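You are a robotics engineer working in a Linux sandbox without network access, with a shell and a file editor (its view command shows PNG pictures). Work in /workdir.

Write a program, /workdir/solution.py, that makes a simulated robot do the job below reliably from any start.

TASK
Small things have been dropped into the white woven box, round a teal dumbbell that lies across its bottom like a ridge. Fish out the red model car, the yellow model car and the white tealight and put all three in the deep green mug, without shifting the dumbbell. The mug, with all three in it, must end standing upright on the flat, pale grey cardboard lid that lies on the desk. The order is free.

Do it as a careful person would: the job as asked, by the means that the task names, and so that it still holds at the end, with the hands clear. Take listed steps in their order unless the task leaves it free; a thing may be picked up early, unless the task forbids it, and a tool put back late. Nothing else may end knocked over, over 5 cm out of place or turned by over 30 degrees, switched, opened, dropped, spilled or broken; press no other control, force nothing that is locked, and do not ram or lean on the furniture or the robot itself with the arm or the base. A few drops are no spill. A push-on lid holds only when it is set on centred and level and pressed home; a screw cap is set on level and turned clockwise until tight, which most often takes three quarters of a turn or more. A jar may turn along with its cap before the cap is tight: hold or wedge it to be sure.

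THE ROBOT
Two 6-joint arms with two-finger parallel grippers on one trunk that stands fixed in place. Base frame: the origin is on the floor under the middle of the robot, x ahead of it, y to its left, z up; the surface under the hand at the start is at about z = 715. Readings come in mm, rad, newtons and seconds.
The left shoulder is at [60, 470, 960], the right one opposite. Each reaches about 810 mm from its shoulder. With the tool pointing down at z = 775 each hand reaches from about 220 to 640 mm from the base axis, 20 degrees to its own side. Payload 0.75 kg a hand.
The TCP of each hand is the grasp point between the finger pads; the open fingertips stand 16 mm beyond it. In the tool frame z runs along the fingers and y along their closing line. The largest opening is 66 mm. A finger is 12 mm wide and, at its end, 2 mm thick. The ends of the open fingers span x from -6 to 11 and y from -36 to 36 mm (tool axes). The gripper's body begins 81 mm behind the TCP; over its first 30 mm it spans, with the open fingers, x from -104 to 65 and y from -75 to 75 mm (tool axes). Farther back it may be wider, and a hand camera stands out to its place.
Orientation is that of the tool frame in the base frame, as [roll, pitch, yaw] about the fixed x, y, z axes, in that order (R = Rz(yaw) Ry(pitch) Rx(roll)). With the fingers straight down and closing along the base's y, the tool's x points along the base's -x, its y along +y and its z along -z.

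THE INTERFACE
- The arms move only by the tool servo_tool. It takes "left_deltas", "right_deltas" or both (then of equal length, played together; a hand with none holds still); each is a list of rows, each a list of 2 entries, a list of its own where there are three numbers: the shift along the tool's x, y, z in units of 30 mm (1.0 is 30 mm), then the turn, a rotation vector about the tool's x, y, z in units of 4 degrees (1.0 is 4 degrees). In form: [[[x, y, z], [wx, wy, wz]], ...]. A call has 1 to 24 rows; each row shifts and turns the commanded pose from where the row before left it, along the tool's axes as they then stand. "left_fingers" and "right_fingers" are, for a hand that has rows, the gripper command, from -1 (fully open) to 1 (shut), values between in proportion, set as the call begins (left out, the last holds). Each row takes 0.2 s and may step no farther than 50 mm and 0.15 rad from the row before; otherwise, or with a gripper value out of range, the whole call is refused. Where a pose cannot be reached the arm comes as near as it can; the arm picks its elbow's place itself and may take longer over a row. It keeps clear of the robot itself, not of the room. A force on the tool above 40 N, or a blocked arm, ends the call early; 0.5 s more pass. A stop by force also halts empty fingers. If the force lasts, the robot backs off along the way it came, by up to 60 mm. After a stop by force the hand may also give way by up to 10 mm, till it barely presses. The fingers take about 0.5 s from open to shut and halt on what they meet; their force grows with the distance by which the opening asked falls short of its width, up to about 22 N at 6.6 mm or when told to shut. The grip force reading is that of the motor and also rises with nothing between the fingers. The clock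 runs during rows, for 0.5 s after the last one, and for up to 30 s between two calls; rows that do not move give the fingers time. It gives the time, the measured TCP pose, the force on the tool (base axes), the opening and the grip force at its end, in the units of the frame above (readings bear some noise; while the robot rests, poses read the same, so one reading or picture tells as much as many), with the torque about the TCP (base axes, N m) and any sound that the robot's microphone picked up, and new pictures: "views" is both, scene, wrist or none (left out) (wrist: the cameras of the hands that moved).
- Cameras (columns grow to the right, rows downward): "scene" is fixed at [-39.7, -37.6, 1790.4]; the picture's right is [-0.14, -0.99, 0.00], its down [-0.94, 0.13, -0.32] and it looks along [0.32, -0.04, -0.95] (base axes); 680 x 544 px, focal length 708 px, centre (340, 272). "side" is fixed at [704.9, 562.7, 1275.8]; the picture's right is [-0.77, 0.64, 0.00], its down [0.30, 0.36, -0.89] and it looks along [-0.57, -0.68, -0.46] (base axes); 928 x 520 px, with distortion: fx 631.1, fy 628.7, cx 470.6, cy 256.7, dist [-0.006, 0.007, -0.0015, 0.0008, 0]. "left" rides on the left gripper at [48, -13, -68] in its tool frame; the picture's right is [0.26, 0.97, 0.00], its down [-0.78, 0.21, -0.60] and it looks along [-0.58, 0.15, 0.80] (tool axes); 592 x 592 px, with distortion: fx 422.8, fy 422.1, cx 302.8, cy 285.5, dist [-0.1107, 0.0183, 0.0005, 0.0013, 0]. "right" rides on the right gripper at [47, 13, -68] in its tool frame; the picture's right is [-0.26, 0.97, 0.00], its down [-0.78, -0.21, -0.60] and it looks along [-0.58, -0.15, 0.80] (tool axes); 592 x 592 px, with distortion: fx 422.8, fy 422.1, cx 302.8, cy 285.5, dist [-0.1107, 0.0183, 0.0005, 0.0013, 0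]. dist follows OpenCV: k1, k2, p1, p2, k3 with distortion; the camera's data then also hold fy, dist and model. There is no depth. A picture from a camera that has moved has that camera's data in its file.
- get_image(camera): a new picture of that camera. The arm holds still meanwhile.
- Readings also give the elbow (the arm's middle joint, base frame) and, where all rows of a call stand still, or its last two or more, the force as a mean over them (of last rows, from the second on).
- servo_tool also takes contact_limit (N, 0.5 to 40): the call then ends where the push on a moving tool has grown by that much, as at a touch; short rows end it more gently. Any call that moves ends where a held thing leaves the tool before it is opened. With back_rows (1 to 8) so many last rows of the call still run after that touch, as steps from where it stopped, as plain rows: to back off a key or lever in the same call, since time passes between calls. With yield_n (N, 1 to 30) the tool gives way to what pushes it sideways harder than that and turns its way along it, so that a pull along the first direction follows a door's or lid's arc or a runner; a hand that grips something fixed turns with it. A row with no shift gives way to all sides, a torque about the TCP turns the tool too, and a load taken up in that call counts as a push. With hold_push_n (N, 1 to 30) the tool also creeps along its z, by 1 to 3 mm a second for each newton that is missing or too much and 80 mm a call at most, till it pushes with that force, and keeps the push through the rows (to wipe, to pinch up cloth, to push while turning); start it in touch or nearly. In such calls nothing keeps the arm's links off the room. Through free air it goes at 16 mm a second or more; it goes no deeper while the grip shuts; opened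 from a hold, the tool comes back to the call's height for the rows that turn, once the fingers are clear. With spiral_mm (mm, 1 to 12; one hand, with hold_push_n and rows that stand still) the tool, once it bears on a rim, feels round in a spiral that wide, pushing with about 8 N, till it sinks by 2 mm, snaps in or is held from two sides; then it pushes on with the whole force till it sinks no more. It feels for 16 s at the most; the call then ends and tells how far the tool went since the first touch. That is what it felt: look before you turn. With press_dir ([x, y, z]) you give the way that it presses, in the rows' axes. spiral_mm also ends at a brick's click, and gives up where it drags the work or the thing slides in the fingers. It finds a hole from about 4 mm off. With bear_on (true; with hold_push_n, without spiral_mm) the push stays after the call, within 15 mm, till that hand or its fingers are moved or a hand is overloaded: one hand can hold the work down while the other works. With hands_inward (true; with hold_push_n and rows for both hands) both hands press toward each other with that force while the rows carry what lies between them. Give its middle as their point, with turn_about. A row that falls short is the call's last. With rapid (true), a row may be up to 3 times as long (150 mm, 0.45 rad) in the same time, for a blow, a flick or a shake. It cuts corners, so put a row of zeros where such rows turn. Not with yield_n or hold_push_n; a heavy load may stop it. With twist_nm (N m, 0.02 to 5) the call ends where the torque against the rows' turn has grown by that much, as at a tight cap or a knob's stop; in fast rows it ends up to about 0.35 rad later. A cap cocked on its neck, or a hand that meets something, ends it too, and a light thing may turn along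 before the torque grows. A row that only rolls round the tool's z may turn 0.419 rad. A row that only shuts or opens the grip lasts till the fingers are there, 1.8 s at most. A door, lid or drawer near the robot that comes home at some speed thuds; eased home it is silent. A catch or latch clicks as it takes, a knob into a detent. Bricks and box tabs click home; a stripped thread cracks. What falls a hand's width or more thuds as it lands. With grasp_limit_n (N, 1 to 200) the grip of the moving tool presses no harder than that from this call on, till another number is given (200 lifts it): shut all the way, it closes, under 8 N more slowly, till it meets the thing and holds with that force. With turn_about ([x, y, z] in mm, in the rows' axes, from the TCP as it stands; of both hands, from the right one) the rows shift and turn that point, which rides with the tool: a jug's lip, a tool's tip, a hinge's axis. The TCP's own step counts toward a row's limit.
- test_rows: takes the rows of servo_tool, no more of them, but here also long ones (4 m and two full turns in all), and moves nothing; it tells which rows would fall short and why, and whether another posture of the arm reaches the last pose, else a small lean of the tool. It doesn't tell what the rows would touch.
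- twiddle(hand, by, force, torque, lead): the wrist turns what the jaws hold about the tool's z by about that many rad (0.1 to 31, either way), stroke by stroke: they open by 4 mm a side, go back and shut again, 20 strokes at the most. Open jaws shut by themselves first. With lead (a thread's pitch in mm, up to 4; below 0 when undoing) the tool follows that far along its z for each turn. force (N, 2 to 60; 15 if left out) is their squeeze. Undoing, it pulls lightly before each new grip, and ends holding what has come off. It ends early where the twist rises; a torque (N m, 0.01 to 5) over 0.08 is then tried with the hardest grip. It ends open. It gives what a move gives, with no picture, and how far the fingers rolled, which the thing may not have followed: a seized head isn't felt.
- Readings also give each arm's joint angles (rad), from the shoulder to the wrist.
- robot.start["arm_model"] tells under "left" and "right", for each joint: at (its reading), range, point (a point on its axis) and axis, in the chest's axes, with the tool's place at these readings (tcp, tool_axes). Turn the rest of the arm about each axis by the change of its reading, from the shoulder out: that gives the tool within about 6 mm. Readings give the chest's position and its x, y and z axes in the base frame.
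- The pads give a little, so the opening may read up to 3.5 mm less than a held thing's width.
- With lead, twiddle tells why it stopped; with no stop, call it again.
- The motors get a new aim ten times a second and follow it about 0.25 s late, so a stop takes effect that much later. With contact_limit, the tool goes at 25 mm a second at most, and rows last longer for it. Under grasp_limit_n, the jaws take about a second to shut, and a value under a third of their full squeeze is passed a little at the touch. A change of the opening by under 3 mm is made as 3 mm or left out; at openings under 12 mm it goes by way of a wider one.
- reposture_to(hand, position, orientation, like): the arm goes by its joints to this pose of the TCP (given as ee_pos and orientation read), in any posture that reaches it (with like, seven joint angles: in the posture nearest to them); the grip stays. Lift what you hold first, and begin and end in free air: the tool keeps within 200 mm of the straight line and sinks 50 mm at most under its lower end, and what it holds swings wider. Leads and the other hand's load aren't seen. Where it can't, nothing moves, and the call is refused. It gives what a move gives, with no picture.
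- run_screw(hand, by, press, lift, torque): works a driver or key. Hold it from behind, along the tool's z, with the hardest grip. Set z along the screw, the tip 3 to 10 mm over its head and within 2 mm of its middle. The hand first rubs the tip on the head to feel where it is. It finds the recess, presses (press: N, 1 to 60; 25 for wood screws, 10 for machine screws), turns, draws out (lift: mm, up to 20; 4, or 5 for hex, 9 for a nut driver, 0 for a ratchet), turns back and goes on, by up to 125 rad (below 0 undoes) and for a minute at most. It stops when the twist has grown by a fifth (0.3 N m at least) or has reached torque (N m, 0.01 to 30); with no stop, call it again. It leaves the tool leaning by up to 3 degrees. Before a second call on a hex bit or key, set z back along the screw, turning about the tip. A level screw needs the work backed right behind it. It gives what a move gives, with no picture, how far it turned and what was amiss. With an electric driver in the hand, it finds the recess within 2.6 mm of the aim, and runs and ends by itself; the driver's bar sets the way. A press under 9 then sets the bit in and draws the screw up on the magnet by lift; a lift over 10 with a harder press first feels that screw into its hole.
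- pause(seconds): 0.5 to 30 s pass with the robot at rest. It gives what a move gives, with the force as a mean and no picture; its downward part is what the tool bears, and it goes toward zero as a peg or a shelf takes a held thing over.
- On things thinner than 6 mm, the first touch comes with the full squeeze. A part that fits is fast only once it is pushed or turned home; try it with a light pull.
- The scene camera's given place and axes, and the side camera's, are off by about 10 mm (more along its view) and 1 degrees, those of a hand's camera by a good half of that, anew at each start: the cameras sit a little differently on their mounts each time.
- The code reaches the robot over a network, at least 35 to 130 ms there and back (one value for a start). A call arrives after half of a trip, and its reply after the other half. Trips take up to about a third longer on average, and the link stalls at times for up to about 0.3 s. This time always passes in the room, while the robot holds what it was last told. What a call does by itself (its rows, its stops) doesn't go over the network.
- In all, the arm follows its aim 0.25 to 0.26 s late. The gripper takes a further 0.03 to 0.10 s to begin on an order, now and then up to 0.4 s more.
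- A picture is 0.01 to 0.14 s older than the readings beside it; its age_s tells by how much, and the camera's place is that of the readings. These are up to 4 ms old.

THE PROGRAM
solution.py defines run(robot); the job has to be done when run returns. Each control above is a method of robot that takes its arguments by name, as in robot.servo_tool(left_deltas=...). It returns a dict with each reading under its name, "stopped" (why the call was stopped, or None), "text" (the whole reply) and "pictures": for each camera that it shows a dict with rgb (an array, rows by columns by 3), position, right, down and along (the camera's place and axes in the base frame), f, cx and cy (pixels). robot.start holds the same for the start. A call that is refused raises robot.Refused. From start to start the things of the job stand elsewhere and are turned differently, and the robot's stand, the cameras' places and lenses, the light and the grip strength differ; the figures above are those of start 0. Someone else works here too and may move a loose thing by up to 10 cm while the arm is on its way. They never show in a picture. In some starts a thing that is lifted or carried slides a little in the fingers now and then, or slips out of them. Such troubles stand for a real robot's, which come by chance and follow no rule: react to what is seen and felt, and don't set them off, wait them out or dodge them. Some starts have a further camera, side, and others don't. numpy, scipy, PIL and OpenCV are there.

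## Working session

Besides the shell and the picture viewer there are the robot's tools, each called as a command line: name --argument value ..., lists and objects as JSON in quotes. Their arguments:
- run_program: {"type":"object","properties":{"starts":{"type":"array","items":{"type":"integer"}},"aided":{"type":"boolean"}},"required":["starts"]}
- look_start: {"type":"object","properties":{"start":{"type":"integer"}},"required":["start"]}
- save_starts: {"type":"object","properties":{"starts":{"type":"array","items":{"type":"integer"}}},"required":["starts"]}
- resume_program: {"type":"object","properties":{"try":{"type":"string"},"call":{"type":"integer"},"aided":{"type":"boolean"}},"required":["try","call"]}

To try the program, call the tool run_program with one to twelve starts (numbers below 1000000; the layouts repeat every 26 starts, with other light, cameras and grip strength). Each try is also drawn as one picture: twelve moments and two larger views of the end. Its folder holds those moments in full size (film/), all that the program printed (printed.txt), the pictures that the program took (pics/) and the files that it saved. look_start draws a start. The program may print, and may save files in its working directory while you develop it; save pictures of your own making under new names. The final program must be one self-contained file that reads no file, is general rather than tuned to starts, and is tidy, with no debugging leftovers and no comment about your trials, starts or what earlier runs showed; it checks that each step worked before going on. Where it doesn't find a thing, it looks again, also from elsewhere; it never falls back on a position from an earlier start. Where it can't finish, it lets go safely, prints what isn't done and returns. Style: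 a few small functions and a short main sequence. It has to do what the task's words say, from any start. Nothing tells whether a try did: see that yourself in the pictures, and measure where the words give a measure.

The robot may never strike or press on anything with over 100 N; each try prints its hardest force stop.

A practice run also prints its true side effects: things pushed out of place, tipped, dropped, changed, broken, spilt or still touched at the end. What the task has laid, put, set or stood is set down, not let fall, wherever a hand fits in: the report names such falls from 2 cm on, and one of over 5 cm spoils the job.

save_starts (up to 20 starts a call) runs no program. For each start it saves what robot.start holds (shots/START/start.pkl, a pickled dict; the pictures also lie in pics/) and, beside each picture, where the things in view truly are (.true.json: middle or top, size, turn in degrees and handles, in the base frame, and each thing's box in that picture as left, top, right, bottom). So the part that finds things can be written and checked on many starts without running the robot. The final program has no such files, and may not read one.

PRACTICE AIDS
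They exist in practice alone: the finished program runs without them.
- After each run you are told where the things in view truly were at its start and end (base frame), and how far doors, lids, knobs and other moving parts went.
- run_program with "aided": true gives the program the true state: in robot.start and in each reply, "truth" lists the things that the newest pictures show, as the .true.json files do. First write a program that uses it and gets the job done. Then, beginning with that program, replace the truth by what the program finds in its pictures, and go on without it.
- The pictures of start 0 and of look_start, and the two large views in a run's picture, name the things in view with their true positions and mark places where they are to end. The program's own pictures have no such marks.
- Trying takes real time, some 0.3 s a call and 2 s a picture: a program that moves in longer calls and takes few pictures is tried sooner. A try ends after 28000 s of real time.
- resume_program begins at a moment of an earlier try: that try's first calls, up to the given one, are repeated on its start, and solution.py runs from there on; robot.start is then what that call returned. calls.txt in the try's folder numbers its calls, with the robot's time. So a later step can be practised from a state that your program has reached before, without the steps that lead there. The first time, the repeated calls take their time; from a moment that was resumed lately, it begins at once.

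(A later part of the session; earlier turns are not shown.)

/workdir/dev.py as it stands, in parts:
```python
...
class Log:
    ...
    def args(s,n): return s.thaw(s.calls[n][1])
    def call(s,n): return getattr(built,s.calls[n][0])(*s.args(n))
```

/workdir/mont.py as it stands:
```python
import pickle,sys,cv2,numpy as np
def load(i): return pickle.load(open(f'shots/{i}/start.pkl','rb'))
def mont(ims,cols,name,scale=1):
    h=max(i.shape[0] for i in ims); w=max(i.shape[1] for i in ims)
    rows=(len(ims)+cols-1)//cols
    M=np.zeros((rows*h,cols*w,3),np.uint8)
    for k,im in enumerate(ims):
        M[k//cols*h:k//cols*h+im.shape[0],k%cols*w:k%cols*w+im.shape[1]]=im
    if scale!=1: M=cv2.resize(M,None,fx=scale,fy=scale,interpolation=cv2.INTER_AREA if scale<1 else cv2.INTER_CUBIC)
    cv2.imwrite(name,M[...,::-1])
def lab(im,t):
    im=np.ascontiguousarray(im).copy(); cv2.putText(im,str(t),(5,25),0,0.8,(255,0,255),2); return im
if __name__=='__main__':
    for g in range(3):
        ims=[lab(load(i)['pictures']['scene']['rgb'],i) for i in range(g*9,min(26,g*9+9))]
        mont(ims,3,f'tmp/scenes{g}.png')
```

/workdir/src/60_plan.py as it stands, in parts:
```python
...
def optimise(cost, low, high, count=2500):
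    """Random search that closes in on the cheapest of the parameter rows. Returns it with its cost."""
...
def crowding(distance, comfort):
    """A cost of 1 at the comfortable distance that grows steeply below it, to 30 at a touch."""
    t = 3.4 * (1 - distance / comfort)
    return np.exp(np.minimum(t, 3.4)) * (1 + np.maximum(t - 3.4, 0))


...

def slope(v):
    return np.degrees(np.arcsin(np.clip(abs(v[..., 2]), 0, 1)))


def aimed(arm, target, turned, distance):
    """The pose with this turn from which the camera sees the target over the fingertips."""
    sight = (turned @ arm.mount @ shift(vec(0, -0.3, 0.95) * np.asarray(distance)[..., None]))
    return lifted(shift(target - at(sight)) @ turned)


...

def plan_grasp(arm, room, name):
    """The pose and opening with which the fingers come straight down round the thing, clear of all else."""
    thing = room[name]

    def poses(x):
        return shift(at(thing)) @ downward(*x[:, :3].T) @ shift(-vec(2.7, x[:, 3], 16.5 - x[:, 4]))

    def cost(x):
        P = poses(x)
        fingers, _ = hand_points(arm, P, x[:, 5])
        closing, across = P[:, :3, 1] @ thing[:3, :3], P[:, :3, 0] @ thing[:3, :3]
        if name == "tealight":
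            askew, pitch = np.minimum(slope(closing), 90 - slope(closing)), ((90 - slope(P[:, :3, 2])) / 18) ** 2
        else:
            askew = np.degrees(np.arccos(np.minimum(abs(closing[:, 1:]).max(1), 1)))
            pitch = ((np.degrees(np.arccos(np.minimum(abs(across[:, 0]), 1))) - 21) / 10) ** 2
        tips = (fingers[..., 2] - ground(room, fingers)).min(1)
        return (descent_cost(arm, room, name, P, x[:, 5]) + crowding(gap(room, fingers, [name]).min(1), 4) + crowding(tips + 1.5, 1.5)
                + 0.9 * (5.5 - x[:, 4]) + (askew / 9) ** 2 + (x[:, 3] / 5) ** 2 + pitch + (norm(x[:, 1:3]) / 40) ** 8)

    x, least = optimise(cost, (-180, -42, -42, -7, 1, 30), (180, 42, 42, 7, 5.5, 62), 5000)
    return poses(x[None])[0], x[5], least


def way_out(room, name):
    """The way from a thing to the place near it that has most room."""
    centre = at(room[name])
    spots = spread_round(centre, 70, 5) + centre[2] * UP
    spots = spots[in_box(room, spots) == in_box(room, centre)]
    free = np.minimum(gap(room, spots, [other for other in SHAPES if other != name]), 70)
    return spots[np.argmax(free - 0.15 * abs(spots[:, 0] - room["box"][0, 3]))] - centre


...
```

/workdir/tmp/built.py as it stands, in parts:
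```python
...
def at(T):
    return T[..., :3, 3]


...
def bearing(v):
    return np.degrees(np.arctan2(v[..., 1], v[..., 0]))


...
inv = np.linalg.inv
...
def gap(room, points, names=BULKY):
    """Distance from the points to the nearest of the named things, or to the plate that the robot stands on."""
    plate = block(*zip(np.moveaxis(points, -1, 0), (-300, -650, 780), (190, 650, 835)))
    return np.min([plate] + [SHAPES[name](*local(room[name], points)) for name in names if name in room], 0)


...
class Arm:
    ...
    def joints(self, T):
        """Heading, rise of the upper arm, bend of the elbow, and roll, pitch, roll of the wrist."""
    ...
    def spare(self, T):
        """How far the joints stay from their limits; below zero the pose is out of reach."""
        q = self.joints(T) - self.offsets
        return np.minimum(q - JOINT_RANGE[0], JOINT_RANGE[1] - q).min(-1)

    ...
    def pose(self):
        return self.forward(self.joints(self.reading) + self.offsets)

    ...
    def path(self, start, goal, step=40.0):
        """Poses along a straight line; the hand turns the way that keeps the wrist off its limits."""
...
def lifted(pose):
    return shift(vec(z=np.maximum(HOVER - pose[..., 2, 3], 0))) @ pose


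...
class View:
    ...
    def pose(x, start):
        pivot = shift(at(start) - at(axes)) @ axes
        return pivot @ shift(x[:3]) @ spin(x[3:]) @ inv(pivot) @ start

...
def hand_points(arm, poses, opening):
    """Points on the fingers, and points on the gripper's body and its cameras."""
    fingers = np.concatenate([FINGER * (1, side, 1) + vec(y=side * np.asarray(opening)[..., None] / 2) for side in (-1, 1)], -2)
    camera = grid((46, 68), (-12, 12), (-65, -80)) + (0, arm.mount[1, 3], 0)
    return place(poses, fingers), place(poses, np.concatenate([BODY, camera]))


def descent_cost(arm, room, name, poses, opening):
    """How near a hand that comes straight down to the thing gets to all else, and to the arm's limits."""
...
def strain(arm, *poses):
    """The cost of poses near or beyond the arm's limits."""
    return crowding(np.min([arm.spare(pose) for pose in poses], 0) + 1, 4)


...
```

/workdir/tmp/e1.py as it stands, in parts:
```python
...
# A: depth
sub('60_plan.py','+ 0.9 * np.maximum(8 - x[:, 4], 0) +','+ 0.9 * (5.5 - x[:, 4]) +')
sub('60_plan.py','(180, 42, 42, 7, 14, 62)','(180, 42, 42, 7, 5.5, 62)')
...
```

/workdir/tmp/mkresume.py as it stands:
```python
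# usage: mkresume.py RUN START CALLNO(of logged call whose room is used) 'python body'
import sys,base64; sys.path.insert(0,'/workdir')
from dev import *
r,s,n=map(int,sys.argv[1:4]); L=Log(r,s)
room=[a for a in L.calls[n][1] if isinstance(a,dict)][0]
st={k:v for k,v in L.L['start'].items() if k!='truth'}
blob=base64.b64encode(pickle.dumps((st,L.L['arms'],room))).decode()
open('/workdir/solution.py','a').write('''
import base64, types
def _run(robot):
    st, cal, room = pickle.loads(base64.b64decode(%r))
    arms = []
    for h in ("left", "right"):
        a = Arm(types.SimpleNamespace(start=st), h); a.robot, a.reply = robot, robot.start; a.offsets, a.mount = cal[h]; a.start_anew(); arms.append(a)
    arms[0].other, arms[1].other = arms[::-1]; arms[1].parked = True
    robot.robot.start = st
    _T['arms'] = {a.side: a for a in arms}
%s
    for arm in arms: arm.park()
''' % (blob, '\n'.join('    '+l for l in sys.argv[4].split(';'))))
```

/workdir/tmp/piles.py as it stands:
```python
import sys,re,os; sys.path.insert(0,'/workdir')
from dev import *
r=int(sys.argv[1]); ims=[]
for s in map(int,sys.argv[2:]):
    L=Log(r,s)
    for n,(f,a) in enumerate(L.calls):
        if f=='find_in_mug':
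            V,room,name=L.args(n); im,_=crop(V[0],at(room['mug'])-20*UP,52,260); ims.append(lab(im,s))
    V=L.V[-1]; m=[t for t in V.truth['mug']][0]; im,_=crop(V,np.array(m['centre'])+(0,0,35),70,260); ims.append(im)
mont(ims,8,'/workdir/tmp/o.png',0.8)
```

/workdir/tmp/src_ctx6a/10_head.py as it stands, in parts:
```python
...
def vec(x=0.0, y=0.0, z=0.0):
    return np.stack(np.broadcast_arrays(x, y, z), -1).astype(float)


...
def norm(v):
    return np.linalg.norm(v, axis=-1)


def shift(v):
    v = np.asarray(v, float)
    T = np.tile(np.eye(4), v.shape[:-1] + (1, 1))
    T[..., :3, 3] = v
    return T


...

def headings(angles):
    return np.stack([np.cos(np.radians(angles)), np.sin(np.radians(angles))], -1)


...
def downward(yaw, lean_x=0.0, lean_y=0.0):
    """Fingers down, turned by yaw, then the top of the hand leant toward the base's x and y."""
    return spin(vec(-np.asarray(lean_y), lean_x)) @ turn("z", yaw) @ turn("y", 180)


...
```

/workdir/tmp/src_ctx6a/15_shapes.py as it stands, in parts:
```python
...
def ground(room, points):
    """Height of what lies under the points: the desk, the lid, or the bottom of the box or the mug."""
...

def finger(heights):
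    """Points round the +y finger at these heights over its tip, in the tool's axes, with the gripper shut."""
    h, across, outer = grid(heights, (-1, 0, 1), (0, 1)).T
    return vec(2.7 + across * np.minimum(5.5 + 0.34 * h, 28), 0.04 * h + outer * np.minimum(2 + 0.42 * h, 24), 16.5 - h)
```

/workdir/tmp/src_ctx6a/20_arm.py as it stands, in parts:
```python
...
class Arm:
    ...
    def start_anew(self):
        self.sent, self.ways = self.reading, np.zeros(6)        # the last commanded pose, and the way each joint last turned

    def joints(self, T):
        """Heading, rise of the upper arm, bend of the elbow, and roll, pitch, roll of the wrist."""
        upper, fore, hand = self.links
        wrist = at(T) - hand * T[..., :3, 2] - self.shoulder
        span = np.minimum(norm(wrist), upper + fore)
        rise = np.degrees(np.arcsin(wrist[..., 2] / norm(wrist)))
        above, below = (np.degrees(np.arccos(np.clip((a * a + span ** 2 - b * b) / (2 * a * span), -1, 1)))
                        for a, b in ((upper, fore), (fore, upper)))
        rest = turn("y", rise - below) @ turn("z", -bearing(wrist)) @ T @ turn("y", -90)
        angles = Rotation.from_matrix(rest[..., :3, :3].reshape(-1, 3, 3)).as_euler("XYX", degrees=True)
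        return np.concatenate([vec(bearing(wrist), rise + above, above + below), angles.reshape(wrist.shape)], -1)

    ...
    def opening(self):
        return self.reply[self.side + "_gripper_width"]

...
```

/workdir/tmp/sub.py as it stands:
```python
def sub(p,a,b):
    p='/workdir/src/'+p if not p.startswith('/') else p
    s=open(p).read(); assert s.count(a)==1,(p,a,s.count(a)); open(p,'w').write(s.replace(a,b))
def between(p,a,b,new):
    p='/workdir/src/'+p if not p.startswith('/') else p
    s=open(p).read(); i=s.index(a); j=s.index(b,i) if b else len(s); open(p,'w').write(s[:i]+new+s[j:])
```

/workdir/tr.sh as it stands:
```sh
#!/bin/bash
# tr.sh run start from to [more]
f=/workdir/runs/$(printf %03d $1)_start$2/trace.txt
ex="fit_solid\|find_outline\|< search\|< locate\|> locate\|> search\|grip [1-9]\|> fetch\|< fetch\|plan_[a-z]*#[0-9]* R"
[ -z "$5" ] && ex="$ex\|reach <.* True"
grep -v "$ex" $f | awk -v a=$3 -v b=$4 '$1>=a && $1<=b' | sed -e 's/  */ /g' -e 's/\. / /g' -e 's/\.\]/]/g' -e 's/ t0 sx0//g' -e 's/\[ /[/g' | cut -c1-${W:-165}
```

```bash
cd /workdir && W=190 ./tr.sh 18 105 0 520 | head -70; python tmp/piles.py 18 105
```

```text
 273 find_in_mug#0 (v0 v1 v2 v3) yellow car -> <[304.1 -132.1 799 ] y77 t35 sx35> 1s TRUE [304 -131 812] y-103 t37 ; [299 -103 753] y-9 t90
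 273 plan_grasp#1 L yellow car -> (<[296.4 -128.3 812.8] y-85 l-13,28> 57.14 18.46) 1s 
 273 > pick L yellow car <[296.4 -128.3 812.8] y-85 l-13,28> 57.14
 284 reach <[296.4 -128.3 857.8] y-85 l-13,28> False err [1.9 -1.6 8.7] lag [-1.5 2.7 -23.6] n 2 w 56.8
 284 < pick -> None 0s TRUE [304 -131 812] y-103 t37 ; [299 -103 753] y-9 t90
 309 find_in_mug#3 (v4 v5 v6 v7) yellow car -> <[304.3 -132.3 798.3] y77 t34 sx34> 1s TRUE [304 -131 812] y-103 t37 ; [299 -103 753] y-9 t90
 309 plan_grasp#4 L yellow car -> (<[295.2 -129.4 811.6] y-87 l-13,25> 55.57 18.08) 1s 
 309 > pick L yellow car <[295.2 -129.4 811.6] y-87 l-13,25> 55.57
 322 recheck#6 v8 yellow car -> <[305.3 -133 799.3] y77 t34 sx34> 0s TRUE [304 -131 812] y-103 t37 ; [299 -103 753] y-9 t90
 330 reach <[296.2 -130.1 817.6] y-87 l-13,25> False err [1.2 -2.4 7.2] lag [-4.5 4.1 -23.4] n 3 w 55.9
 330 < pick -> None 0s TRUE [304 -131 812] y-103 t37 ; [299 -103 753] y-9 t90
 349 find_in_mug#7 (v9 v10 v11 v12) yellow car -> <[304.6 -132.6 798.2] y-103 l11,34> 1s TRUE [304 -131 812] y-103 t37 ; [299 -103 753] y-9 t90
 349 plan_grasp#8 L yellow car -> (<[295.2 -130 811.3] y-85 l-15,25> 55.39 18.86) 1s 
 349 > pick L yellow car <[295.2 -130 811.3] y-85 l-15,25> 55.39
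 361 recheck#10 v13 yellow car -> <[305.6 -132.7 799.3] y-103 l11,34> 0s TRUE [304 -131 812] y-103 t37 ; [299 -103 753] y-9 t90
 365 reach <[296.2 -130.1 838.3] y-85 l-15,25> False err [1.5 -1.2 8 ] lag [-3.5 4.8 -26.3] n 3 w 55.9
 365 < pick -> None 0s TRUE [304 -131 812] y-103 t37 ; [299 -103 753] y-9 t90
 384 find_in_mug#11 (v14 v15 v16 v17) yellow car -> <[304.3 -132.2 798.7] y-103 l10,34> 1s TRUE [304 -131 812] y-103 t37 ; [299 -103 753] y-9 t90
 384 plan_grasp#12 L yellow car -> (<[295.2 -129.5 811.3] y-88 l-14,25> 55.64 18.01) 1s 
 384 > pick L yellow car <[295.2 -129.5 811.3] y-88 l-14,25> 55.64
 394 reach <[295.2 -129.5 861.3] y-88 l-14,25> False err [2.5 -1.3 13 ] lag [-4.5 -0.1 -23.6] n 2 w 55.9
 394 < pick -> None 0s TRUE [304 -131 812] y-103 t37 ; [299 -103 753] y-9 t90
 419 find_in_mug#14 (v18 v19 v20 v21) yellow car -> <[304.6 -132.2 799 ] y77 t35 sx35> 1s TRUE [304 -131 812] y-103 t37 ; [299 -103 753] y-9 t90
 419 plan_grasp#15 L yellow car -> (<[295.4 -128.8 812.8] y-87 l-12,26> 55.82 17.65) 1s 
 419 > pick L yellow car <[295.4 -128.8 812.8] y-87 l-12,26> 55.82
 431 reach <[295.4 -128.8 862.8] y-87 l-12,26> False err [1.8 -1.3 9.2] lag [-6.6 4 -30 ] n 2 w 55.9
 431 < pick -> None 0s TRUE [304 -131 812] y-103 t37 ; [299 -103 753] y-9 t90
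 449 find_in_mug#17 (v22 v23 v24 v25) yellow car -> <[304.4 -132.5 798.1] y77 t35 sx35> 1s TRUE [304 -131 812] y-103 t37 ; [299 -103 753] y-9 t90
 449 plan_grasp#18 L yellow car -> (<[297.2 -129.8 810.7] y-80 l-16,27> 57.18 19.43) 1s 
 449 > pick L yellow car <[297.2 -129.8 810.7] y-80 l-16,27> 57.18
 462 reach <[297.2 -129.8 855.7] y-80 l-16,27> False err [0.9 -2.7 10.5] lag [-1.8 3.3 -24.3] n 3 w 56.8
 462 < pick -> None 0s TRUE [304 -131 812] y-103 t37 ; [299 -103 753] y-9 t90
 482 find_in_mug#20 (v26 v27 v28 v29) yellow car -> <[304.4 -132.5 799.5] y77 t34 sx34> 1s TRUE [304 -131 812] y-103 t37 ; [299 -103 753] y-9 t90
 482 plan_grasp#21 L yellow car -> (<[296.2 -129.6 813.3] y-83 l-16,25> 57.80 17.39) 1s 
 482 > pick L yellow car <[296.2 -129.6 813.3] y-83 l-16,25> 57.80
 494 reach <[296.2 -129.6 858.3] y-83 l-16,25> False err [1.6 -2.1 11 ] lag [-5.3 2.2 -24.9] n 2 w 58.0
 494 < pick -> None 0s TRUE [304 -131 812] y-103 t37 ; [299 -103 753] y-9 t90
 518 find_in_mug#23 (v30 v31 v32 v33) yellow car -> <[304.5 -132.3 798.9] y77 t35 sx35> 1s TRUE [304 -131 812] y-103 t37 ; [299 -103 753] y-9 t90
 518 plan_grasp#24 L yellow car -> (<[294.6 -129.6 811.9] y-87 l-15,25> 55.80 17.10) 1s 
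 518 > stand_on_lid (L R) 
```

View /workdir/tmp/o.png

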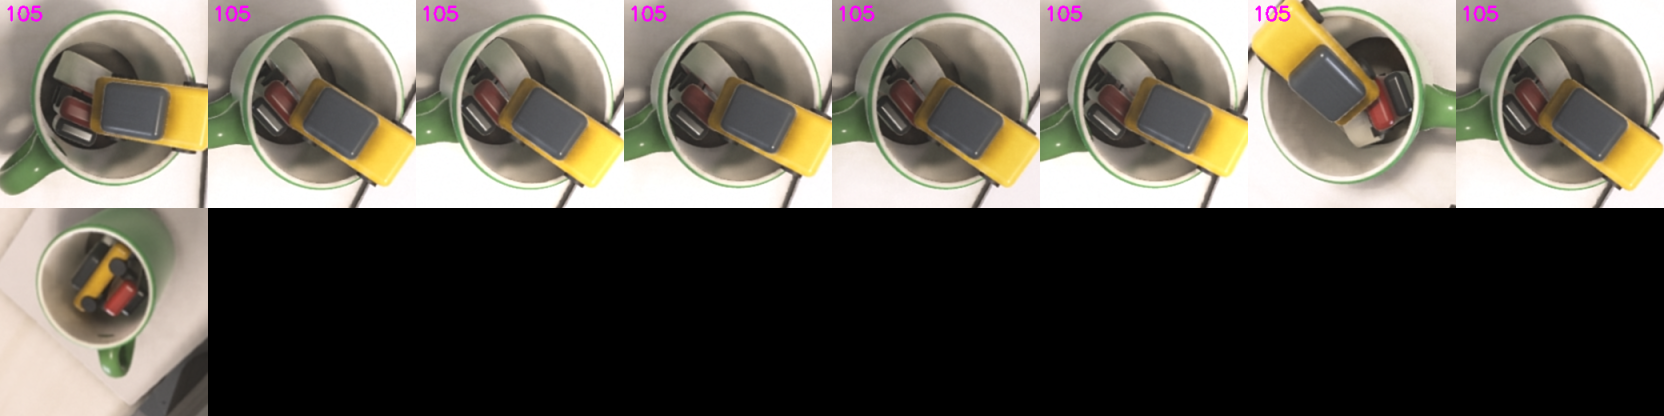

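```bash
cd /workdir && grep "plan_grasp" runs/018_start105/trace.txt | cut -c1-140 | head -4; cat > tmp/t2.py <<'EOF'
import sys; sys.path.insert(0,'/workdir')
from dev import *
L=Log(18,105)
for n in (1,2):
    arm,room,name=L.args(n); P,o,c=L.call(n); print(arm.side,at(P),o,c,'joints',arm.joints(P)-arm.offsets,'spare',arm.spare(P),'strain',strain(arm,P,lifted(P)),'desc',descent_cost(arm,room,name,P[None],o))
    f,b=hand_points(arm,P[None],o); print(' mug gap',gap(room,f,['mug']).min(),gap(room,b,['mug']).min(),'thing',gap(room,f,[name]).min(),'held',at(inv(P)@room[name]),'rim',at(room['mug']))
for m in L.L['moves']:
    t,side,p,goal,got,w0,w1,lag,err=m
    if 274<t<333: print(int(t),at(goal),at(got)-at(goal),'q',(L.arms[side].joints(got)-L.arms[side].offsets)[:3],'lag',lag[:3],'err',err[:3])
EOF
python tmp/t2.py
```

```text
  273   plan_grasp#1 L  yellow car -> (<[ 296.4 -128.3  812.8] y-85 l-13,28> 57.14 18.46) 1s 
  273   plan_grasp#2 R  yellow car -> (<[ 296.1 -128.9  812.7] y-86 l-13,26> 56.52 18.95) 1s 
  309   plan_grasp#4 L  yellow car -> (<[ 295.2 -129.4  811.6] y-87 l-13,25> 55.57 18.08) 1s 
  309   plan_grasp#5 R  yellow car -> (<[ 313.4 -139.8  801.8] y27 l41,-31> 62.00 19.82) 1s 
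left [ 295.5 -129.   812.4] 56.33289504152008 18.089203691083917 joints [-69.8  27.9  49.6   6.   40.2   8.2] spare 13.59796251841071 strain 0.029170408820067995 desc [4.3]
 mug gap 4.614930993195877 24.915657269888875 thing 4.344013079120615 held [ 2.7  5.7 14.9] rim [ 309.8 -111.5  808.3]
right [ 316.  -132.3  808.3] 55.7178078225093 19.037324139286834 joints [48.7 38.9 70.4  8.  80.3 -8.5] spare 27.86217395612497 strain 7.38139507962262e-10 desc [5.3]
 mug gap 4.128526704751845 64.85768844711019 thing 3.6709824326353075 held [ 2.7  7.  13.1] rim [ 309.8 -111.5  808.3]
278 [ 296.4 -128.3  910. ] [0.2 1.7 7.1] q [-69.1  36.9  46.3] lag [ 0.4 -2.2  0.9] err [0.1 0.8 0.3]
281 [ 296.4 -128.3  910. ] [-0.  -0.7  8.7] q [-69.1  36.7  45.8] lag [ 0.2 -2.1  0.2] err [-0.   0.7 -0.2]
282 [ 296.4 -128.3  910. ] [ 0.  -0.9  7.1] q [-69.3  36.5  45.8] lag [ 0.3 -1.9  1.2] err [-0.1  0.5 -0.2]
283 [ 296.4 -128.3  857.8] [-0.3 -0.9  8.1] q [-69.2  33.7  50.7] lag [ 0.4 -2.3  0.7] err [-0.1  0.9  0.5]
284 [ 296.4 -128.3  857.8] [ 1.9 -1.6  8.7] q [-69.   33.5  50.1] lag [ 0.3 -2.1  0.1] err [ 0.1  0.7 -0.1]
285 [ 298.3 -129.9  910. ] [ 0.  -1.8 -2.2] q [-69.   35.4  45.6] lag [0.3 0.6 1.1] err [-0.  -0.7 -1. ]
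292 [281.3 -84.9 910. ] [-0.5  1.  -2. ] q [-72.7  36.8  45. ] lag [0.3 0.3 0.4] err [0.  0.3 0.9]
296 [261.6 -98.8 910. ] [ 0.6 -0.1  5.3] q [-77.   35.2  41.9] lag [ 0.3 -1.7  0.8] err [ 0.   0.3 -0.5]
298 [338.5 -62.  910. ] [ 1.2  1.3 -1.1] q [-58.2  36.3  43.9] lag [ 0.2 -0.   0.5] err [0.2 0.4 1. ]
308 [284.3 -82.  910. ] [-2.1 -0.2 -1.4] q [-68.9  37.2  44.6] lag [0.3 0.  0.4] err [-0.3 -0.   0.2]
315 [ 295.2 -129.4  910. ] [ 1.4 -1.7  9.7] q [-69.6  34.4  40.6] lag [ 0.3 -1.8  0.5] err [ 0.   0.4 -0.8]
318 [ 295.2 -129.4  910. ] [-0.4 -1.1  6.9] q [-69.7  34.2  40.7] lag [ 0.4 -1.7  1.7] err [-0.   0.3 -0.7]
319 [ 295.2 -129.4  861.6] [0.2 1.4 4.1] q [-69.7  32.1  46.7] lag [ 0.4 -2.2  0.7] err [-0.   0.8  0.8]
320 [ 295.2 -129.4  861.6] [ 1.9 -0.7  8.6] q [-69.5  31.9  45.6] lag [ 0.3 -2.   0.3] err [ 0.1  0.6 -0.3]
321 [ 295.2 -129.4  861.6] [ 1.6 -1.3  8.1] q [-69.6  31.9  45.7] lag [ 0.2 -2.   1.2] err [ 0.1  0.6 -0.2]
322 [ 295.2 -129.4  861.6] [ 1.2 -0.   5.8] q [-69.6  31.9  45.9] lag [ 0.1 -2.   1.2] err [0.1 0.6 0. ]
323 [ 296.2 -130.1  838.6] [ 0.6 -1.5  6.9] q [-69.6  29.8  46.3] lag [ 0.1 -1.8  1.6] err [ 0.   0.4 -0.5]
324 [ 296.2 -130.1  838.6] [ 0.8 -1.6  4.1] q [-69.6  29.7  46.8] lag [ 0.1 -1.7  1.4] err [-0.   0.3  0.1]
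325 [ 296.2 -130.1  838.6] [ 1.  -0.7  2.5] q [-69.6  29.7  47. ] lag [ 0.1 -1.7  1.2] err [0.  0.3 0.3]
326 [ 296.2 -130.1  838.6] [ 1.1 -0.7  4.7] q [-69.5  29.7  46.5] lag [ 0.1 -1.7  0.7] err [ 0.   0.3 -0.2]
327 [ 296.2 -130.1  817.6] [0.4 0.8 6.1] q [-69.6  28.3  47.6] lag [ 0.1 -2.1  1.3] err [0.  0.7 0. ]
328 [ 296.2 -130.1  817.6] [-0.2 -0.8  4.3] q [-69.6  28.2  48. ] lag [ 0.1 -2.   0.9] err [0.  0.6 0.5]
329 [ 296.2 -130.1  817.6] [ 1.2 -2.4  7.2] q [-69.6  28.1  47.3] lag [ 0.  -1.9  0.4] err [ 0.   0.5 -0.3]
331 [ 297.3 -132.5  910. ] [-0.3 -0.6 -6.1] q [-69.6  33.   41.1] lag [0.1 0.6 0.3] err [-0.1 -0.5  0.2]
```

```bash
cd /workdir && cat > tmp/e4.py <<'EOF'
import sys; sys.path.insert(0,'/workdir/tmp')
from sub import *
between('60_plan.py','def plan_grasp','def way_out','''def plan_grasp(arm, room, name):
    """The pose and opening with which the fingers come straight down round the thing, clear of all else.
    Sought are the hand's turn and lean, the thing's place between the fingertips, and the opening."""
    thing, leeway = room[name], 1.0 if name == "tealight" else 4.0

    def poses(x):
        return shift(at(thing)) @ downward(*x[:, :3].T) @ shift(x[:, 3:6] - FINGERTIP)

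    def cost(x):
        P = poses(x)
        fingers, _ = hand_points(arm, P, x[:, 6])
        closing, across = P[:, :3, 1] @ thing[:3, :3], P[:, :3, 0] @ thing[:3, :3]
        if name == "tealight":
            askew, pitch = np.minimum(slope(closing), 90 - slope(closing)), (90 - slope(P[:, :3, 2])) / 18
        else:                                   # a car is taken aslant, so that it can go into the mug end first
            askew, pitch = angle(abs(closing[:, 1:]).max(1)), (angle(abs(across[:, 0])) - 21) / 10
        tips = (fingers[..., 2] - ground(room, fingers)).min(1)
        return (descent_cost(arm, room, name, P, x[:, 6]) + crowding(gap(room, fingers, [name]).min(1), 4)
                + crowding(tips + 1.5, 1.5) + 0.9 * (5.5 - x[:, 5]) + norm(x[:, 3:5] / (leeway, 5)) ** 2
                + (askew / 9) ** 2 + pitch ** 2 + (norm(x[:, 1:3]) / 40) ** 8)

    x, least = optimise(cost, (-180, -42, -42, -2 * leeway, -7, 1, 30), (180, 42, 42, 2 * leeway, 7, 5.5, 62), 5000)
    return poses(x[None])[0], x[6], least


''')
between('60_plan.py','def slope','def aimed','')
sub('10_head.py','def headings(angles):','''def angle(cosine):
    return np.degrees(np.arccos(np.clip(cosine, -1, 1)))


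def slope(v):
    return 90 - angle(abs(v[..., 2]))


def headings(angles):''')
sub('20_arm.py','''        above, below = (np.degrees(np.arccos(np.clip((a * a + span ** 2 - b * b) / (2 * a * span), -1, 1)))
                        for a, b in ((upper, fore), (fore, upper)))''','''        above, below = (angle((a * a + span ** 2 - b * b) / (2 * a * span)) for a, b in ((upper, fore), (fore, upper)))''')
sub('15_shapes.py','''def finger(heights):''','''FINGERTIP = np.array([2.7, 0.0, 16.5])          # the point midway between the fingers' ends, in the tool's axes


def finger(heights):''')
sub('15_shapes.py','return vec(2.7 + across * np.minimum(5.5 + 0.34 * h, 28), 0.04 * h + outer * np.minimum(2 + 0.42 * h, 24), 16.5 - h)','return FINGERTIP + vec(across * np.minimum(5.5 + 0.34 * h, 28), 0.04 * h + outer * np.minimum(2 + 0.42 * h, 24), -h)')
sub('/workdir/tmp/mkresume.py',"a.start_anew(); arms.append(a)","a.reply = robot.reposture_to(hand=h, position=a.reply[h+'_ee_pos'], orientation=a.reply[h+'_orientation'], like=a.reply[h+'_joint angles']); a.start_anew(); arms.append(a)")
EOF
python tmp/e4.py && ./build.sh dev && cat > tmp/t3.py <<'EOF'
import sys; sys.path.insert(0,'/workdir')
from dev import *
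for r,s in ((18,105),(17,104),(17,110),(16,57)):
  L=Log(r,s)
  for n,(f,a) in list(enumerate(L.calls))[:60 if r<18 else 3]:
    if f=='plan_grasp' and (a[0][1]=='left' or r==18):
        arm,room,name=L.args(n); P,o,c=L.call(n); print(s,name,arm.side,at(P),'lean %.0f open %.0f cost %.1f'%(90-slope(P[:3,2]),o,c),'held',at(inv(P)@room[name]))
EOF
python tmp/t3.py; python tmp/mkresume.py 17 105 35 'print(lies_in_mug(arms[0], room, "yellow car"), at(room["yellow car"]) - at(room["mug"]));fill_mug(arms, room, ["yellow car"])' && python -c "import solution"
```

```text
1399 solution.py
105 yellow car left [ 297.1 -125.2  807. ] lean 35 open 59 cost 15.8 held [-1.5  5.7 11.2]
105 yellow car right [ 295.8 -123.   808.2] lean 14 open 59 cost 16.4 held [ 7.5 -6.2 11.9]
104 tealight left [363.3  75.8 744.4] lean 14 open 56 cost 7.1 held [ 2.1 -2.  13.9]
104 red car left [289.1  74.2 746.7] lean 22 open 50 cost 4.0 held [-0.8  0.  11.7]
104 yellow car left [326.7 227.1 744.4] lean 18 open 47 cost 1.1 held [ 1.3  0.2 11.2]
110 tealight left [413.2  27.9 744.4] lean 14 open 52 cost 8.5 held [ 2.7 -0.9 15.5]
110 red car left [338.7  28.3 745.2] lean 20 open 44 cost 4.0 held [ 2.4 -0.3 12.4]
110 red car left [338.7  22.8 744.3] lean 22 open 45 cost 4.8 held [ 3.   1.  11.9]
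110 yellow car left [377.9 178.4 744.1] lean 17 open 61 cost 1.1 held [ 0.8 -2.6 11. ]
57 tealight left [504.  114.3 742.4] lean 31 open 41 cost 79.6 held [ 1.2 -0.  15.2]
57 tealight left [458.1 121.7 742.5] lean 14 open 56 cost 5.8 held [ 2.8 -2.6 14. ]
57 tealight left [418.8 104.8 744.9] lean 30 open 49 cost 27.1 held [ 3.1 -1.6 15.5]
57 tealight left [445.6 124.5 741. ] lean 15 open 58 cost 2.9 held [ 2.6  0.2 12.3]
57 tealight left [446.3 123.1 741.3] lean 15 open 57 cost 3.2 held [ 2.7 -1.  12.7]
```

resume_program --try "017_start105" --call 141 --aided true

```text
start 105: the program ran to its end; ended at 466 s after 124 calls; force stops 0; side effects: none; picture: runs/019_start105/film.png
truly, at the start (base frame, mm): model car middle [330.0, 230.0, 738.0], turned -90.0 degrees; mug middle [300.0, -102.0, 762.0], turned 122.0 degrees; model car middle [290.0, 70.0, 738.0], turned -90.0 degrees; tealight middle [370.0, 70.0, 731.0], turned -90.0 degrees; box lid middle [274.0, -300.0, 721.0], turned 174.0 degrees; dumbbell middle [330.0, 150.0, 756.0], turned 0.0 degrees; woven box middle [330.0, 150.0, 782.0], turned -90.0 degrees; model car rear wheels middle [290.0, 89.0, 729.0], turned to -0.0 degrees (shut 0.0, open 360.0); model car front wheels middle [290.0, 51.0, 729.0], turned to -0.0 degrees (shut 0.0, open 360.0); model car front wheels middle [330.0, 211.0, 729.0], turned to -0.0 degrees (shut 0.0, open 360.0); model car rear wheels middle [330.0, 249.0, 729.0], turned to -0.0 degrees (shut 0.0, open 360.0); timer dial middle [524.0, -16.0, 759.0], turned to 0.0 degrees (shut 0.0, open 270.0); massage ball middle [560.0, 140.0, 752.0], turned -90.0 degrees; massage ball middle [560.0, 220.0, 752.0], turned -90.0 degrees; stretch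 timer middle [520.0, -50.0, 733.0], turned -90.0 degrees; ball tray middle [560.0, 180.0, 730.0], turned -90.0 degrees
truly, at the end (base frame, mm): model car middle [284.0, -109.0, 786.0], turned -88.0 degrees; mug middle [275.0, -102.0, 762.0], turned 150.0 degrees; model car middle [290.0, -106.0, 754.0], turned 148.0 degrees; tealight middle [309.0, -118.0, 742.0], turned -117.0 degrees; box lid middle [274.0, -300.0, 721.0], turned 174.0 degrees; dumbbell middle [330.0, 150.0, 756.0], turned 0.0 degrees; left pedal middle [620.0, -638.0, 896.0], turned to -0.0 degrees (shut 0.0, open 360.0); dumbbell middle [580.0, 450.0, 741.0], turned -6.0 degrees; woven box middle [330.0, 150.0, 782.0], turned -90.0 degrees; model car front wheels middle [289.0, -129.0, 787.0], turned to 149.1 degrees (shut 0.0, open 360.0); dumbbell middle [590.0, 350.0, 741.0], turned 5.0 degrees; model car rear wheels middle [305.0, -116.0, 765.0], turned to 31.8 degrees (shut 0.0, open 360.0); face cloth middle [611.0, -371.0, 718.0], its own corners [[456.0, -213.0, 718.0], [453.0, -515.0, 718.0], [757.0, -523.0, 718.0], [759.0, -221.0, 718.0]], 100% lying open; massage ball middle [560.0, 220.0, 752.0], turned -90.0 degrees; model car rear wheels middle [288.0, -94.0, 772.0], turned to -20.1 degrees (shut 0.0, open 360.0)
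truly, parts that move: model car rear wheels turns from 0 (shut) to 360 (open) degrees: -0 at the start, -0 to -0 on the way, -0 at the end; model car front wheels turns from 0 (shut) to 360 (open) degrees: -0 at the start, -0 to -0 on the way, -0 at the end; model car front wheels turns from 0 (shut) to 360 (open) degrees: -0 at the start, -0 to -0 on the way, -0 at the end; model car rear wheels turns from 0 (shut) to 360 (open) degrees: -0 at the start, -0 to -0 on the way, -0 at the end; timer dial turns from 0 (shut) to 270 (open) degrees: 0 at the start, 0 to 0 on the way, 0 at the end; model car front wheels turns from 0 (shut) to 360 (open) degrees: 93.7 at the start, 93.7 to 149.1 on the way, 149.1 at the end; start key slides from 0 (shut) to 2 (open) mm: -0 at the start, -0 to -0 on the way, -0 at the end; left pedal turns from 0 (shut) to 360 (open) degrees: -0 at the start, -0 to -0 on the way, -0 at the end
True [ -5.5 -20.5  -9.5]
```

```bash
cd /workdir && W=175 ./tr.sh 19 105 0 520 | head -70; python tmp/piles.py 19 105
```

```text
 274 find_in_mug#0 (v0 v1 v2 v3) yellow car -> <[304.3 -132 798.7] y77 t35 sx35> 1s TRUE [304 -131 812] y-103 t37 ; [299 -103 753] y-9 t90
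 274 plan_grasp#1 L yellow car -> (<[296.1 -123.1 806.3] y-90 l-7,33> 60.02 16.67) 1s 
 274 > pick L yellow car <[296.1 -123.1 806.3] y-90 l-7,33> 60.02
 285 recheck#3 v4 yellow car -> <[304.6 -130.2 800.3] y78 t35 sx35> 0s TRUE [304 -131 812] y-103 t37 ; [299 -103 753] y-9 t90
 300 ** MOVED mug [300 -102 762] [305 -102 763] yaw 125.0 tilt 0
 300 ** MOVED model car [299 -103 753] [306 -103 753] yaw -48.0 tilt 90
 300 ** MOVED tealight [321 -113 741] [328 -112 741] yaw -121.0 tilt 90
 300 grip 0 -> 35.0 at [296 -125.1 809.4] lag [1.3 -1.9 3.8]
 301 ** MOVED mug [305 -102 763] [302 -93 776] yaw 125.0 tilt 2
 301 ** MOVED model car [306 -103 753] [302 -95 766] yaw 154.0 tilt 88
 301 ** MOVED tealight [328 -112 741] [324 -104 753] yaw -121.0 tilt 88
 302 ** MOVED mug [302 -93 776] [305 -96 787] yaw 125.0 tilt 1
 302 ** MOVED tealight [324 -104 753] [328 -107 765] yaw -121.0 tilt 89
 304 < pick -> <[1 0 11.3] y-180 l-2,-17> 0s TRUE [297 -116 916] y-103 t55 ; [303 -92 851] y-165 t89
 304 > drop_in L yellow car <[1 0 11.3] y-180 l-2,-17>
 304 in_hand#4 v5 yellow car <[1 0 11.3] y-180 l-2,-17> -> <[-0.1 0.5 -3 ] y-179 l-5,-17> 0s TRUE [297 -116 916] y-103 t55 ; [302 -92 851] y-170 t88
 304 plan_release#5 L yellow car <[-0.1 0.5 -3 ] y-179 l-5,-17> 43.00 -> (<[313 -116.6 825.9] y-61 l-29,36> 20.23) 0s 
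 304 < drop_in -> False 0s TRUE [297 -116 916] y-103 t55 ; [302 -92 851] y-170 t88
 309 ** MOVED mug [305 -103 791] [305 -100 786] yaw 127.0 tilt 2
 309 ** MOVED model car [305 -104 782] [305 -102 777] yaw -157.0 tilt 89
 309 ** MOVED tealight [328 -112 769] [327 -110 764] yaw -119.0 tilt 89
 310 ** MOVED model car [305 -102 777] [305 -99 780] yaw -154.0 tilt 89
 313 ** MOVED mug [305 -100 786] [304 -100 769] yaw 127.0 tilt 3
 313 ** MOVED model car [306 -104 776] [305 -102 760] yaw -145.0 tilt 89
 313 ** MOVED tealight [327 -110 764] [327 -111 747] yaw -119.0 tilt 89
 314 ** MOVED mug [304 -100 769] [303 -100 764] yaw 127.0 tilt 3
 314 ** MOVED tealight [327 -111 747] [325 -110 742] yaw -119.0 tilt 88
 341 find_in_mug#6 (v6 v7 v8 v9) yellow car -> <[305.5 -129 798.4] y57 t34 sx34> 1s TRUE [306 -128 812] y-123 t37 ; [304 -100 753] y-11 t90
 341 > bring_mug_near (L R) 
 357 find_mug#7 (v10 v11) mug [309.8 -111.5 808.3] 170 -> <[315.1 -111.4 810.5] y128> 1s TRUE [313.7 -116 810 ] y128 t0
 357 < bring_mug_near -> None 1s TRUE [313.7 -116 810 ] y128 t0
 357 plan_grasp#8 L yellow car -> (<[302.2 -121.9 812.9] y-97 l-7,33> 62.00 27.41) 1s 
 357 > pick R yellow car <[321.8 -127.7 808.8] y50 l18,11> 59.38
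 371 recheck#10 v12 yellow car -> <[303.4 -127.9 800.6] y55 t35 sx34> 0s TRUE [306 -128 812] y-123 t37 ; [304 -100 753] y-11 t90
 375 reach <[314.3 -126.6 814.8] y50 l18,11> False err [3 0.4 9.1] lag [-0.7 1.6 -14.9] n 2 w 58.9
 375 < pick -> None 0s TRUE [310 -128 813] y-121 t39 ; [306 -100 755] y173 t88
 391 find_in_mug#11 (v13 v14 v15 v16) yellow car -> <[305.3 -129.1 802.6] y61 t36 sx36> 1s TRUE [307 -130 812] y-120 t37 ; [305 -101 753] y-116 t90
 391 plan_grasp#12 L yellow car -> (<[297.3 -122.2 816.1] y-105 l-3,28> 58.24 16.59) 1s 
 391 > pick L yellow car <[297.3 -122.2 816.1] y-105 l-3,28> 58.24
 408 recheck#14 v17 yellow car -> <[306.6 -128.1 801.9] y62 t36 sx36> 0s TRUE [307 -130 812] y-120 t37 ; [305 -101 753] y-116 t90
 417 ** MOVED mug [303 -100 764] [309 -103 763] yaw 134.0 tilt 1
 417 ** MOVED tealight [325 -110 742] [335 -114 741] yaw -123.0 tilt 90
 417 grip 0 -> 36.3 at [298.5 -125.2 817.2] lag [2.6 -0.9 2 ]
 418 ** MOVED mug [309 -103 763] [296 -97 770] yaw 137.0 tilt 12
 418 ** MOVED tealight [335 -114 741] [319 -107 744] yaw -119.0 tilt 81
 419 ** MOVED mug [296 -97 770] [275 -102 762] yaw 150.0 tilt 0
 419 ** MOVED model car [299 -99 760] [291 -105 754] yaw 151.0 tilt 60
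 419 ** MOVED tealight [319 -107 744] [309 -117 742] yaw -115.0 tilt 75
 422 < pick -> <[6.5 0 15.2] y-180 l-11,-16> 0s TRUE [301 -121 903] y-112 t45 ; [291 -105 754] y150 t60
 422 > drop_in L yellow car <[6.5 0 15.2] y-180 l-11,-16>
 422 in_hand#15 v18 yellow car <[6.5 0 15.2] y-180 l-11,-16> -> <[4.7 -1.4 9.1] y-180 l-14,-17> 0s TRUE [301 -121 903] y-112 t45 ; [291 -105 754] y150 t60
 422 plan_release#16 L yellow car <[4.7 -1.4 9.1] y-180 l-14,-17> 40.90 -> (<[316.5 -112 830.4] y-56 l-33,33> 16.24) 0s 
 427 in_hand#17 v19 yellow car <[4.7 -1.4 9.1] y-180 l-14,-17> -> <[4.8 -1.8 9.6] y-179 l-15,-17> 0s TRUE [288 -82 881] y-61 t58 ; [291 -105 754] y150 t60
 427 recheck#18 v19 mug -> <[284.4 -101.1 809.5] y128> 0s TRUE [291.5 -111.5 810 ] y150 t0
 427 plan_release#19 L yellow car <[4.8 -1.8 9.6] y-179 l-15,-17> 40.90 -> (<[285.7 -101.3 832 ] y-52 l-29,32> 15.92) 0s 
 431 in_hand#20 v20 yellow car <[4.8 -1.8 9.6] y-179 l-15,-17> -> <[5 -1.9 10 ] y-179 l-16,-18> 0s TRUE [257 -71 882] y-54 t59 ; [291 -105 754] y150 t60
 431 recheck#21 v20 mug -> <[284.9 -103 809.4] y128> 0s TRUE [291.5 -111.5 810 ] y150 t0
 437 in_hand#22 v21 yellow car <[5 -1.9 10 ] y-179 l-16,-18> -> <[4.1 -1.9 10.5] y-179 l-16,-18> 0s TRUE [286 -105 832] y-55 t58 ; [291 -105 754] y150 t60
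 437 recheck#23 v21 mug -> <[285.5 -101.7 809.4] y128> 0s TRUE [291.5 -111.5 810 ] y150 t0
 439 < drop_in -> True 1s TRUE [284 -109 786] y-88 t39 ; [290 -106 754] y148 t57
 458 find_in_mug#24 (v22 v23 v24 v25) yellow car -> <[288 -108.9 776.3] y92 t30 sx22> 1s TRUE [284 -109 786] y-88 t39 ; [290 -106 754] y148 t57
 465 peak MB 154
```

View /workdir/tmp/o.png

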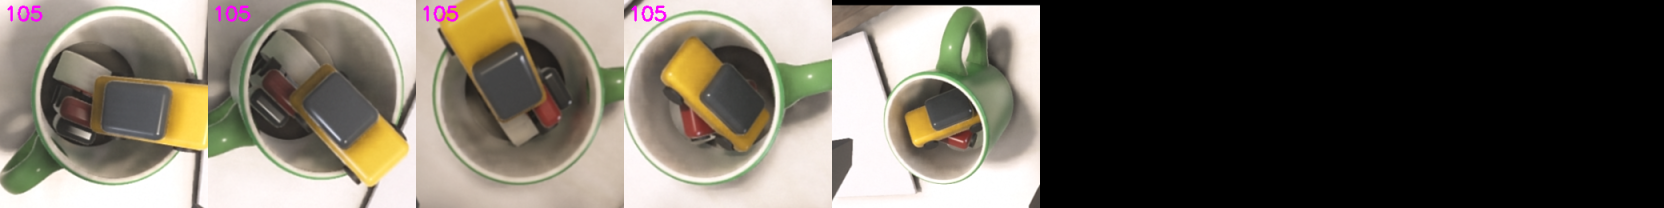

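```bash
cd /workdir && cat > tmp/drops3.py <<'EOF'
import sys,re,os; sys.path.insert(0,'/workdir')
from dev import *
def uphill(T): return headings(bearing(T[..., :3, 0] * T[..., 2:3, 0]))
rows=[]
for r in map(int,sys.argv[1:]):
  for d in sorted(glob.glob('/workdir/runs/%03d_start*'%r)):
    if not os.path.exists(d+'/log.pkl'): continue
    s=int(d.split('start')[1]); L=Log(r,s); last=None; tea=None; k=0
    for n,(f,a) in enumerate(L.calls):
        if f=='in_hand': last=n
        if f=='find_in_mug':
            V,room,name=L.args(n); m=V[0].truth['mug'][0]; c=np.array(m['centre'])+vec(*(-19*headings(m['yaw'])),48)
            if name=='tealight':
                t=[t for t in V[0].truth.get('tealight',[]) if norm(np.array(t['centre'])[:2]-c[:2])<45]
                if t: tea=(np.array(t[0]['centre'])-c,t[0]['tilt'])
                last=None; continue
            if last is None or tea is None or k: continue
            try: v,room,name,held=L.args(last)[:4]
            except Exception: continue
            T=v.pose@inv(v.arm.mount)@held; last=None
            b=min(v.truth.get('model car',[]),key=lambda t:norm(np.array(t['centre'])-at(T)),default=None)
            e=max([t for t in V[0].truth.get('model car',[]) if norm(np.array(t['centre'])[:2]-c[:2])<45],key=lambda t:t['centre'][2],default=None)
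            if b is None or e is None: continue
            k=1; u=uphill(T); o=np.array(b['centre'])-c; x=lambda o:(o[:2]@u,o[0]*u[1]-o[1]*u[0])
            rows.append((x(tea[0])[0],r,s,'tea along %5.1f across %5.1f t%2.0f | car along %4.1f across %4.1f z %2.0f tilt %2.0f nose %s -> z%d t%d'%(*x(tea[0]),tea[1],*x(o),o[2],b['tilt'],'up' if headings(b['yaw'])@u>0 else 'dn',e['centre'][2],e['tilt'])))
for x in sorted(rows): print(x[1],x[2],x[3])
EOF
python tmp/drops3.py 11 14 15 16 17
```

```text
16 53 tea along -15.0 across  -1.0 t 0 | car along -2.3 across -1.9 z  9 tilt 59 nose up -> z767 t117
17 114 tea along -10.2 across   3.9 t 0 | car along -2.6 across -0.1 z 13 tilt 61 nose dn -> z760 t19
16 57 tea along  -7.1 across  14.7 t90 | car along -2.4 across  1.3 z 10 tilt 66 nose dn -> z752 t76
17 116 tea along  -5.2 across  -1.9 t 0 | car along  2.6 across -2.5 z 15 tilt 58 nose dn -> z752 t10
17 118 tea along  -5.1 across  -5.2 t 0 | car along  0.2 across -0.3 z  9 tilt 58 nose dn -> z770 t90
11 36 tea along  -4.0 across   7.7 t180 | car along -42.9 across  6.9 z 59 tilt 66 nose dn -> z769 t102
14 59 tea along  -3.3 across   5.4 t 0 | car along -2.7 across  1.3 z 19 tilt 59 nose dn -> z750 t180
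17 110 tea along  -1.6 across   2.8 t 0 | car along  1.2 across  0.5 z 18 tilt 57 nose dn -> z752 t7
17 105 tea along  -0.9 across  -2.1 t90 | car along -8.6 across -1.3 z 17 tilt 57 nose dn -> z753 t90
11 35 tea along  -0.2 across   5.2 t 0 | car along -47.1 across  3.5 z 53 tilt 61 nose dn -> z769 t103
11 27 tea along   1.2 across  -1.5 t 0 | car along -43.9 across  1.4 z 64 tilt 59 nose dn -> z760 t21
17 113 tea along   1.5 across  10.2 t 0 | car along  1.0 across  0.2 z  9 tilt 58 nose dn -> z752 t7
16 67 tea along   2.5 across  -2.8 t90 | car along -0.2 across -1.9 z  5 tilt 62 nose dn -> z770 t12
17 109 tea along   2.9 across  -1.6 t 0 | car along -1.6 across  1.3 z 11 tilt 61 nose dn -> z752 t17
17 117 tea along   3.1 across   8.2 t 0 | car along  3.7 across -0.8 z 18 tilt 59 nose dn -> z757 t82
11 33 tea along   3.3 across  11.0 t 0 | car along -45.0 across  8.3 z 58 tilt 63 nose dn -> z769 t94
11 28 tea along   3.5 across -10.1 t 0 | car along -41.2 across 10.8 z 59 tilt 53 nose dn -> z752 t31
14 53 tea along   4.4 across  -6.6 t 0 | car along -6.0 across -0.4 z 17 tilt 58 nose dn -> z751 t38
14 72 tea along   4.9 across  -5.8 t 0 | car along  1.0 across  4.7 z 22 tilt 65 nose dn -> z770 t90
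11 29 tea along   6.1 across   9.0 t 0 | car along -37.6 across  9.8 z 63 tilt 59 nose dn -> z753 t46
15 74 tea along   8.4 across   1.7 t 0 | car along  1.4 across -1.3 z 10 tilt 64 nose dn -> z752 t31
16 69 tea along   9.3 across  -3.8 t 0 | car along -2.2 across -0.2 z 12 tilt 65 nose up -> z752 t36
17 104 tea along  10.0 across  -8.8 t 0 | car along  0.5 across -0.8 z 17 tilt 60 nose dn -> z752 t25
17 107 tea along  10.0 across  -3.1 t 0 | car along -1.0 across -1.7 z 16 tilt 55 nose dn -> z751 t16
16 59 tea along  10.8 across  -3.4 t 0 | car along -5.8 across  1.4 z 18 tilt 64 nose dn -> z752 t3
11 31 tea along  11.1 across   8.8 t180 | car along -41.7 across  2.4 z 61 tilt 61 nose dn -> z752 t18
11 46 tea along  12.9 across   1.5 t 0 | car along -35.7 across 30.1 z 72 tilt 65 nose dn -> z772 t63
14 69 tea along  13.8 across   1.8 t 0 | car along -0.6 across  0.8 z 16 tilt 59 nose dn -> z752 t16
```

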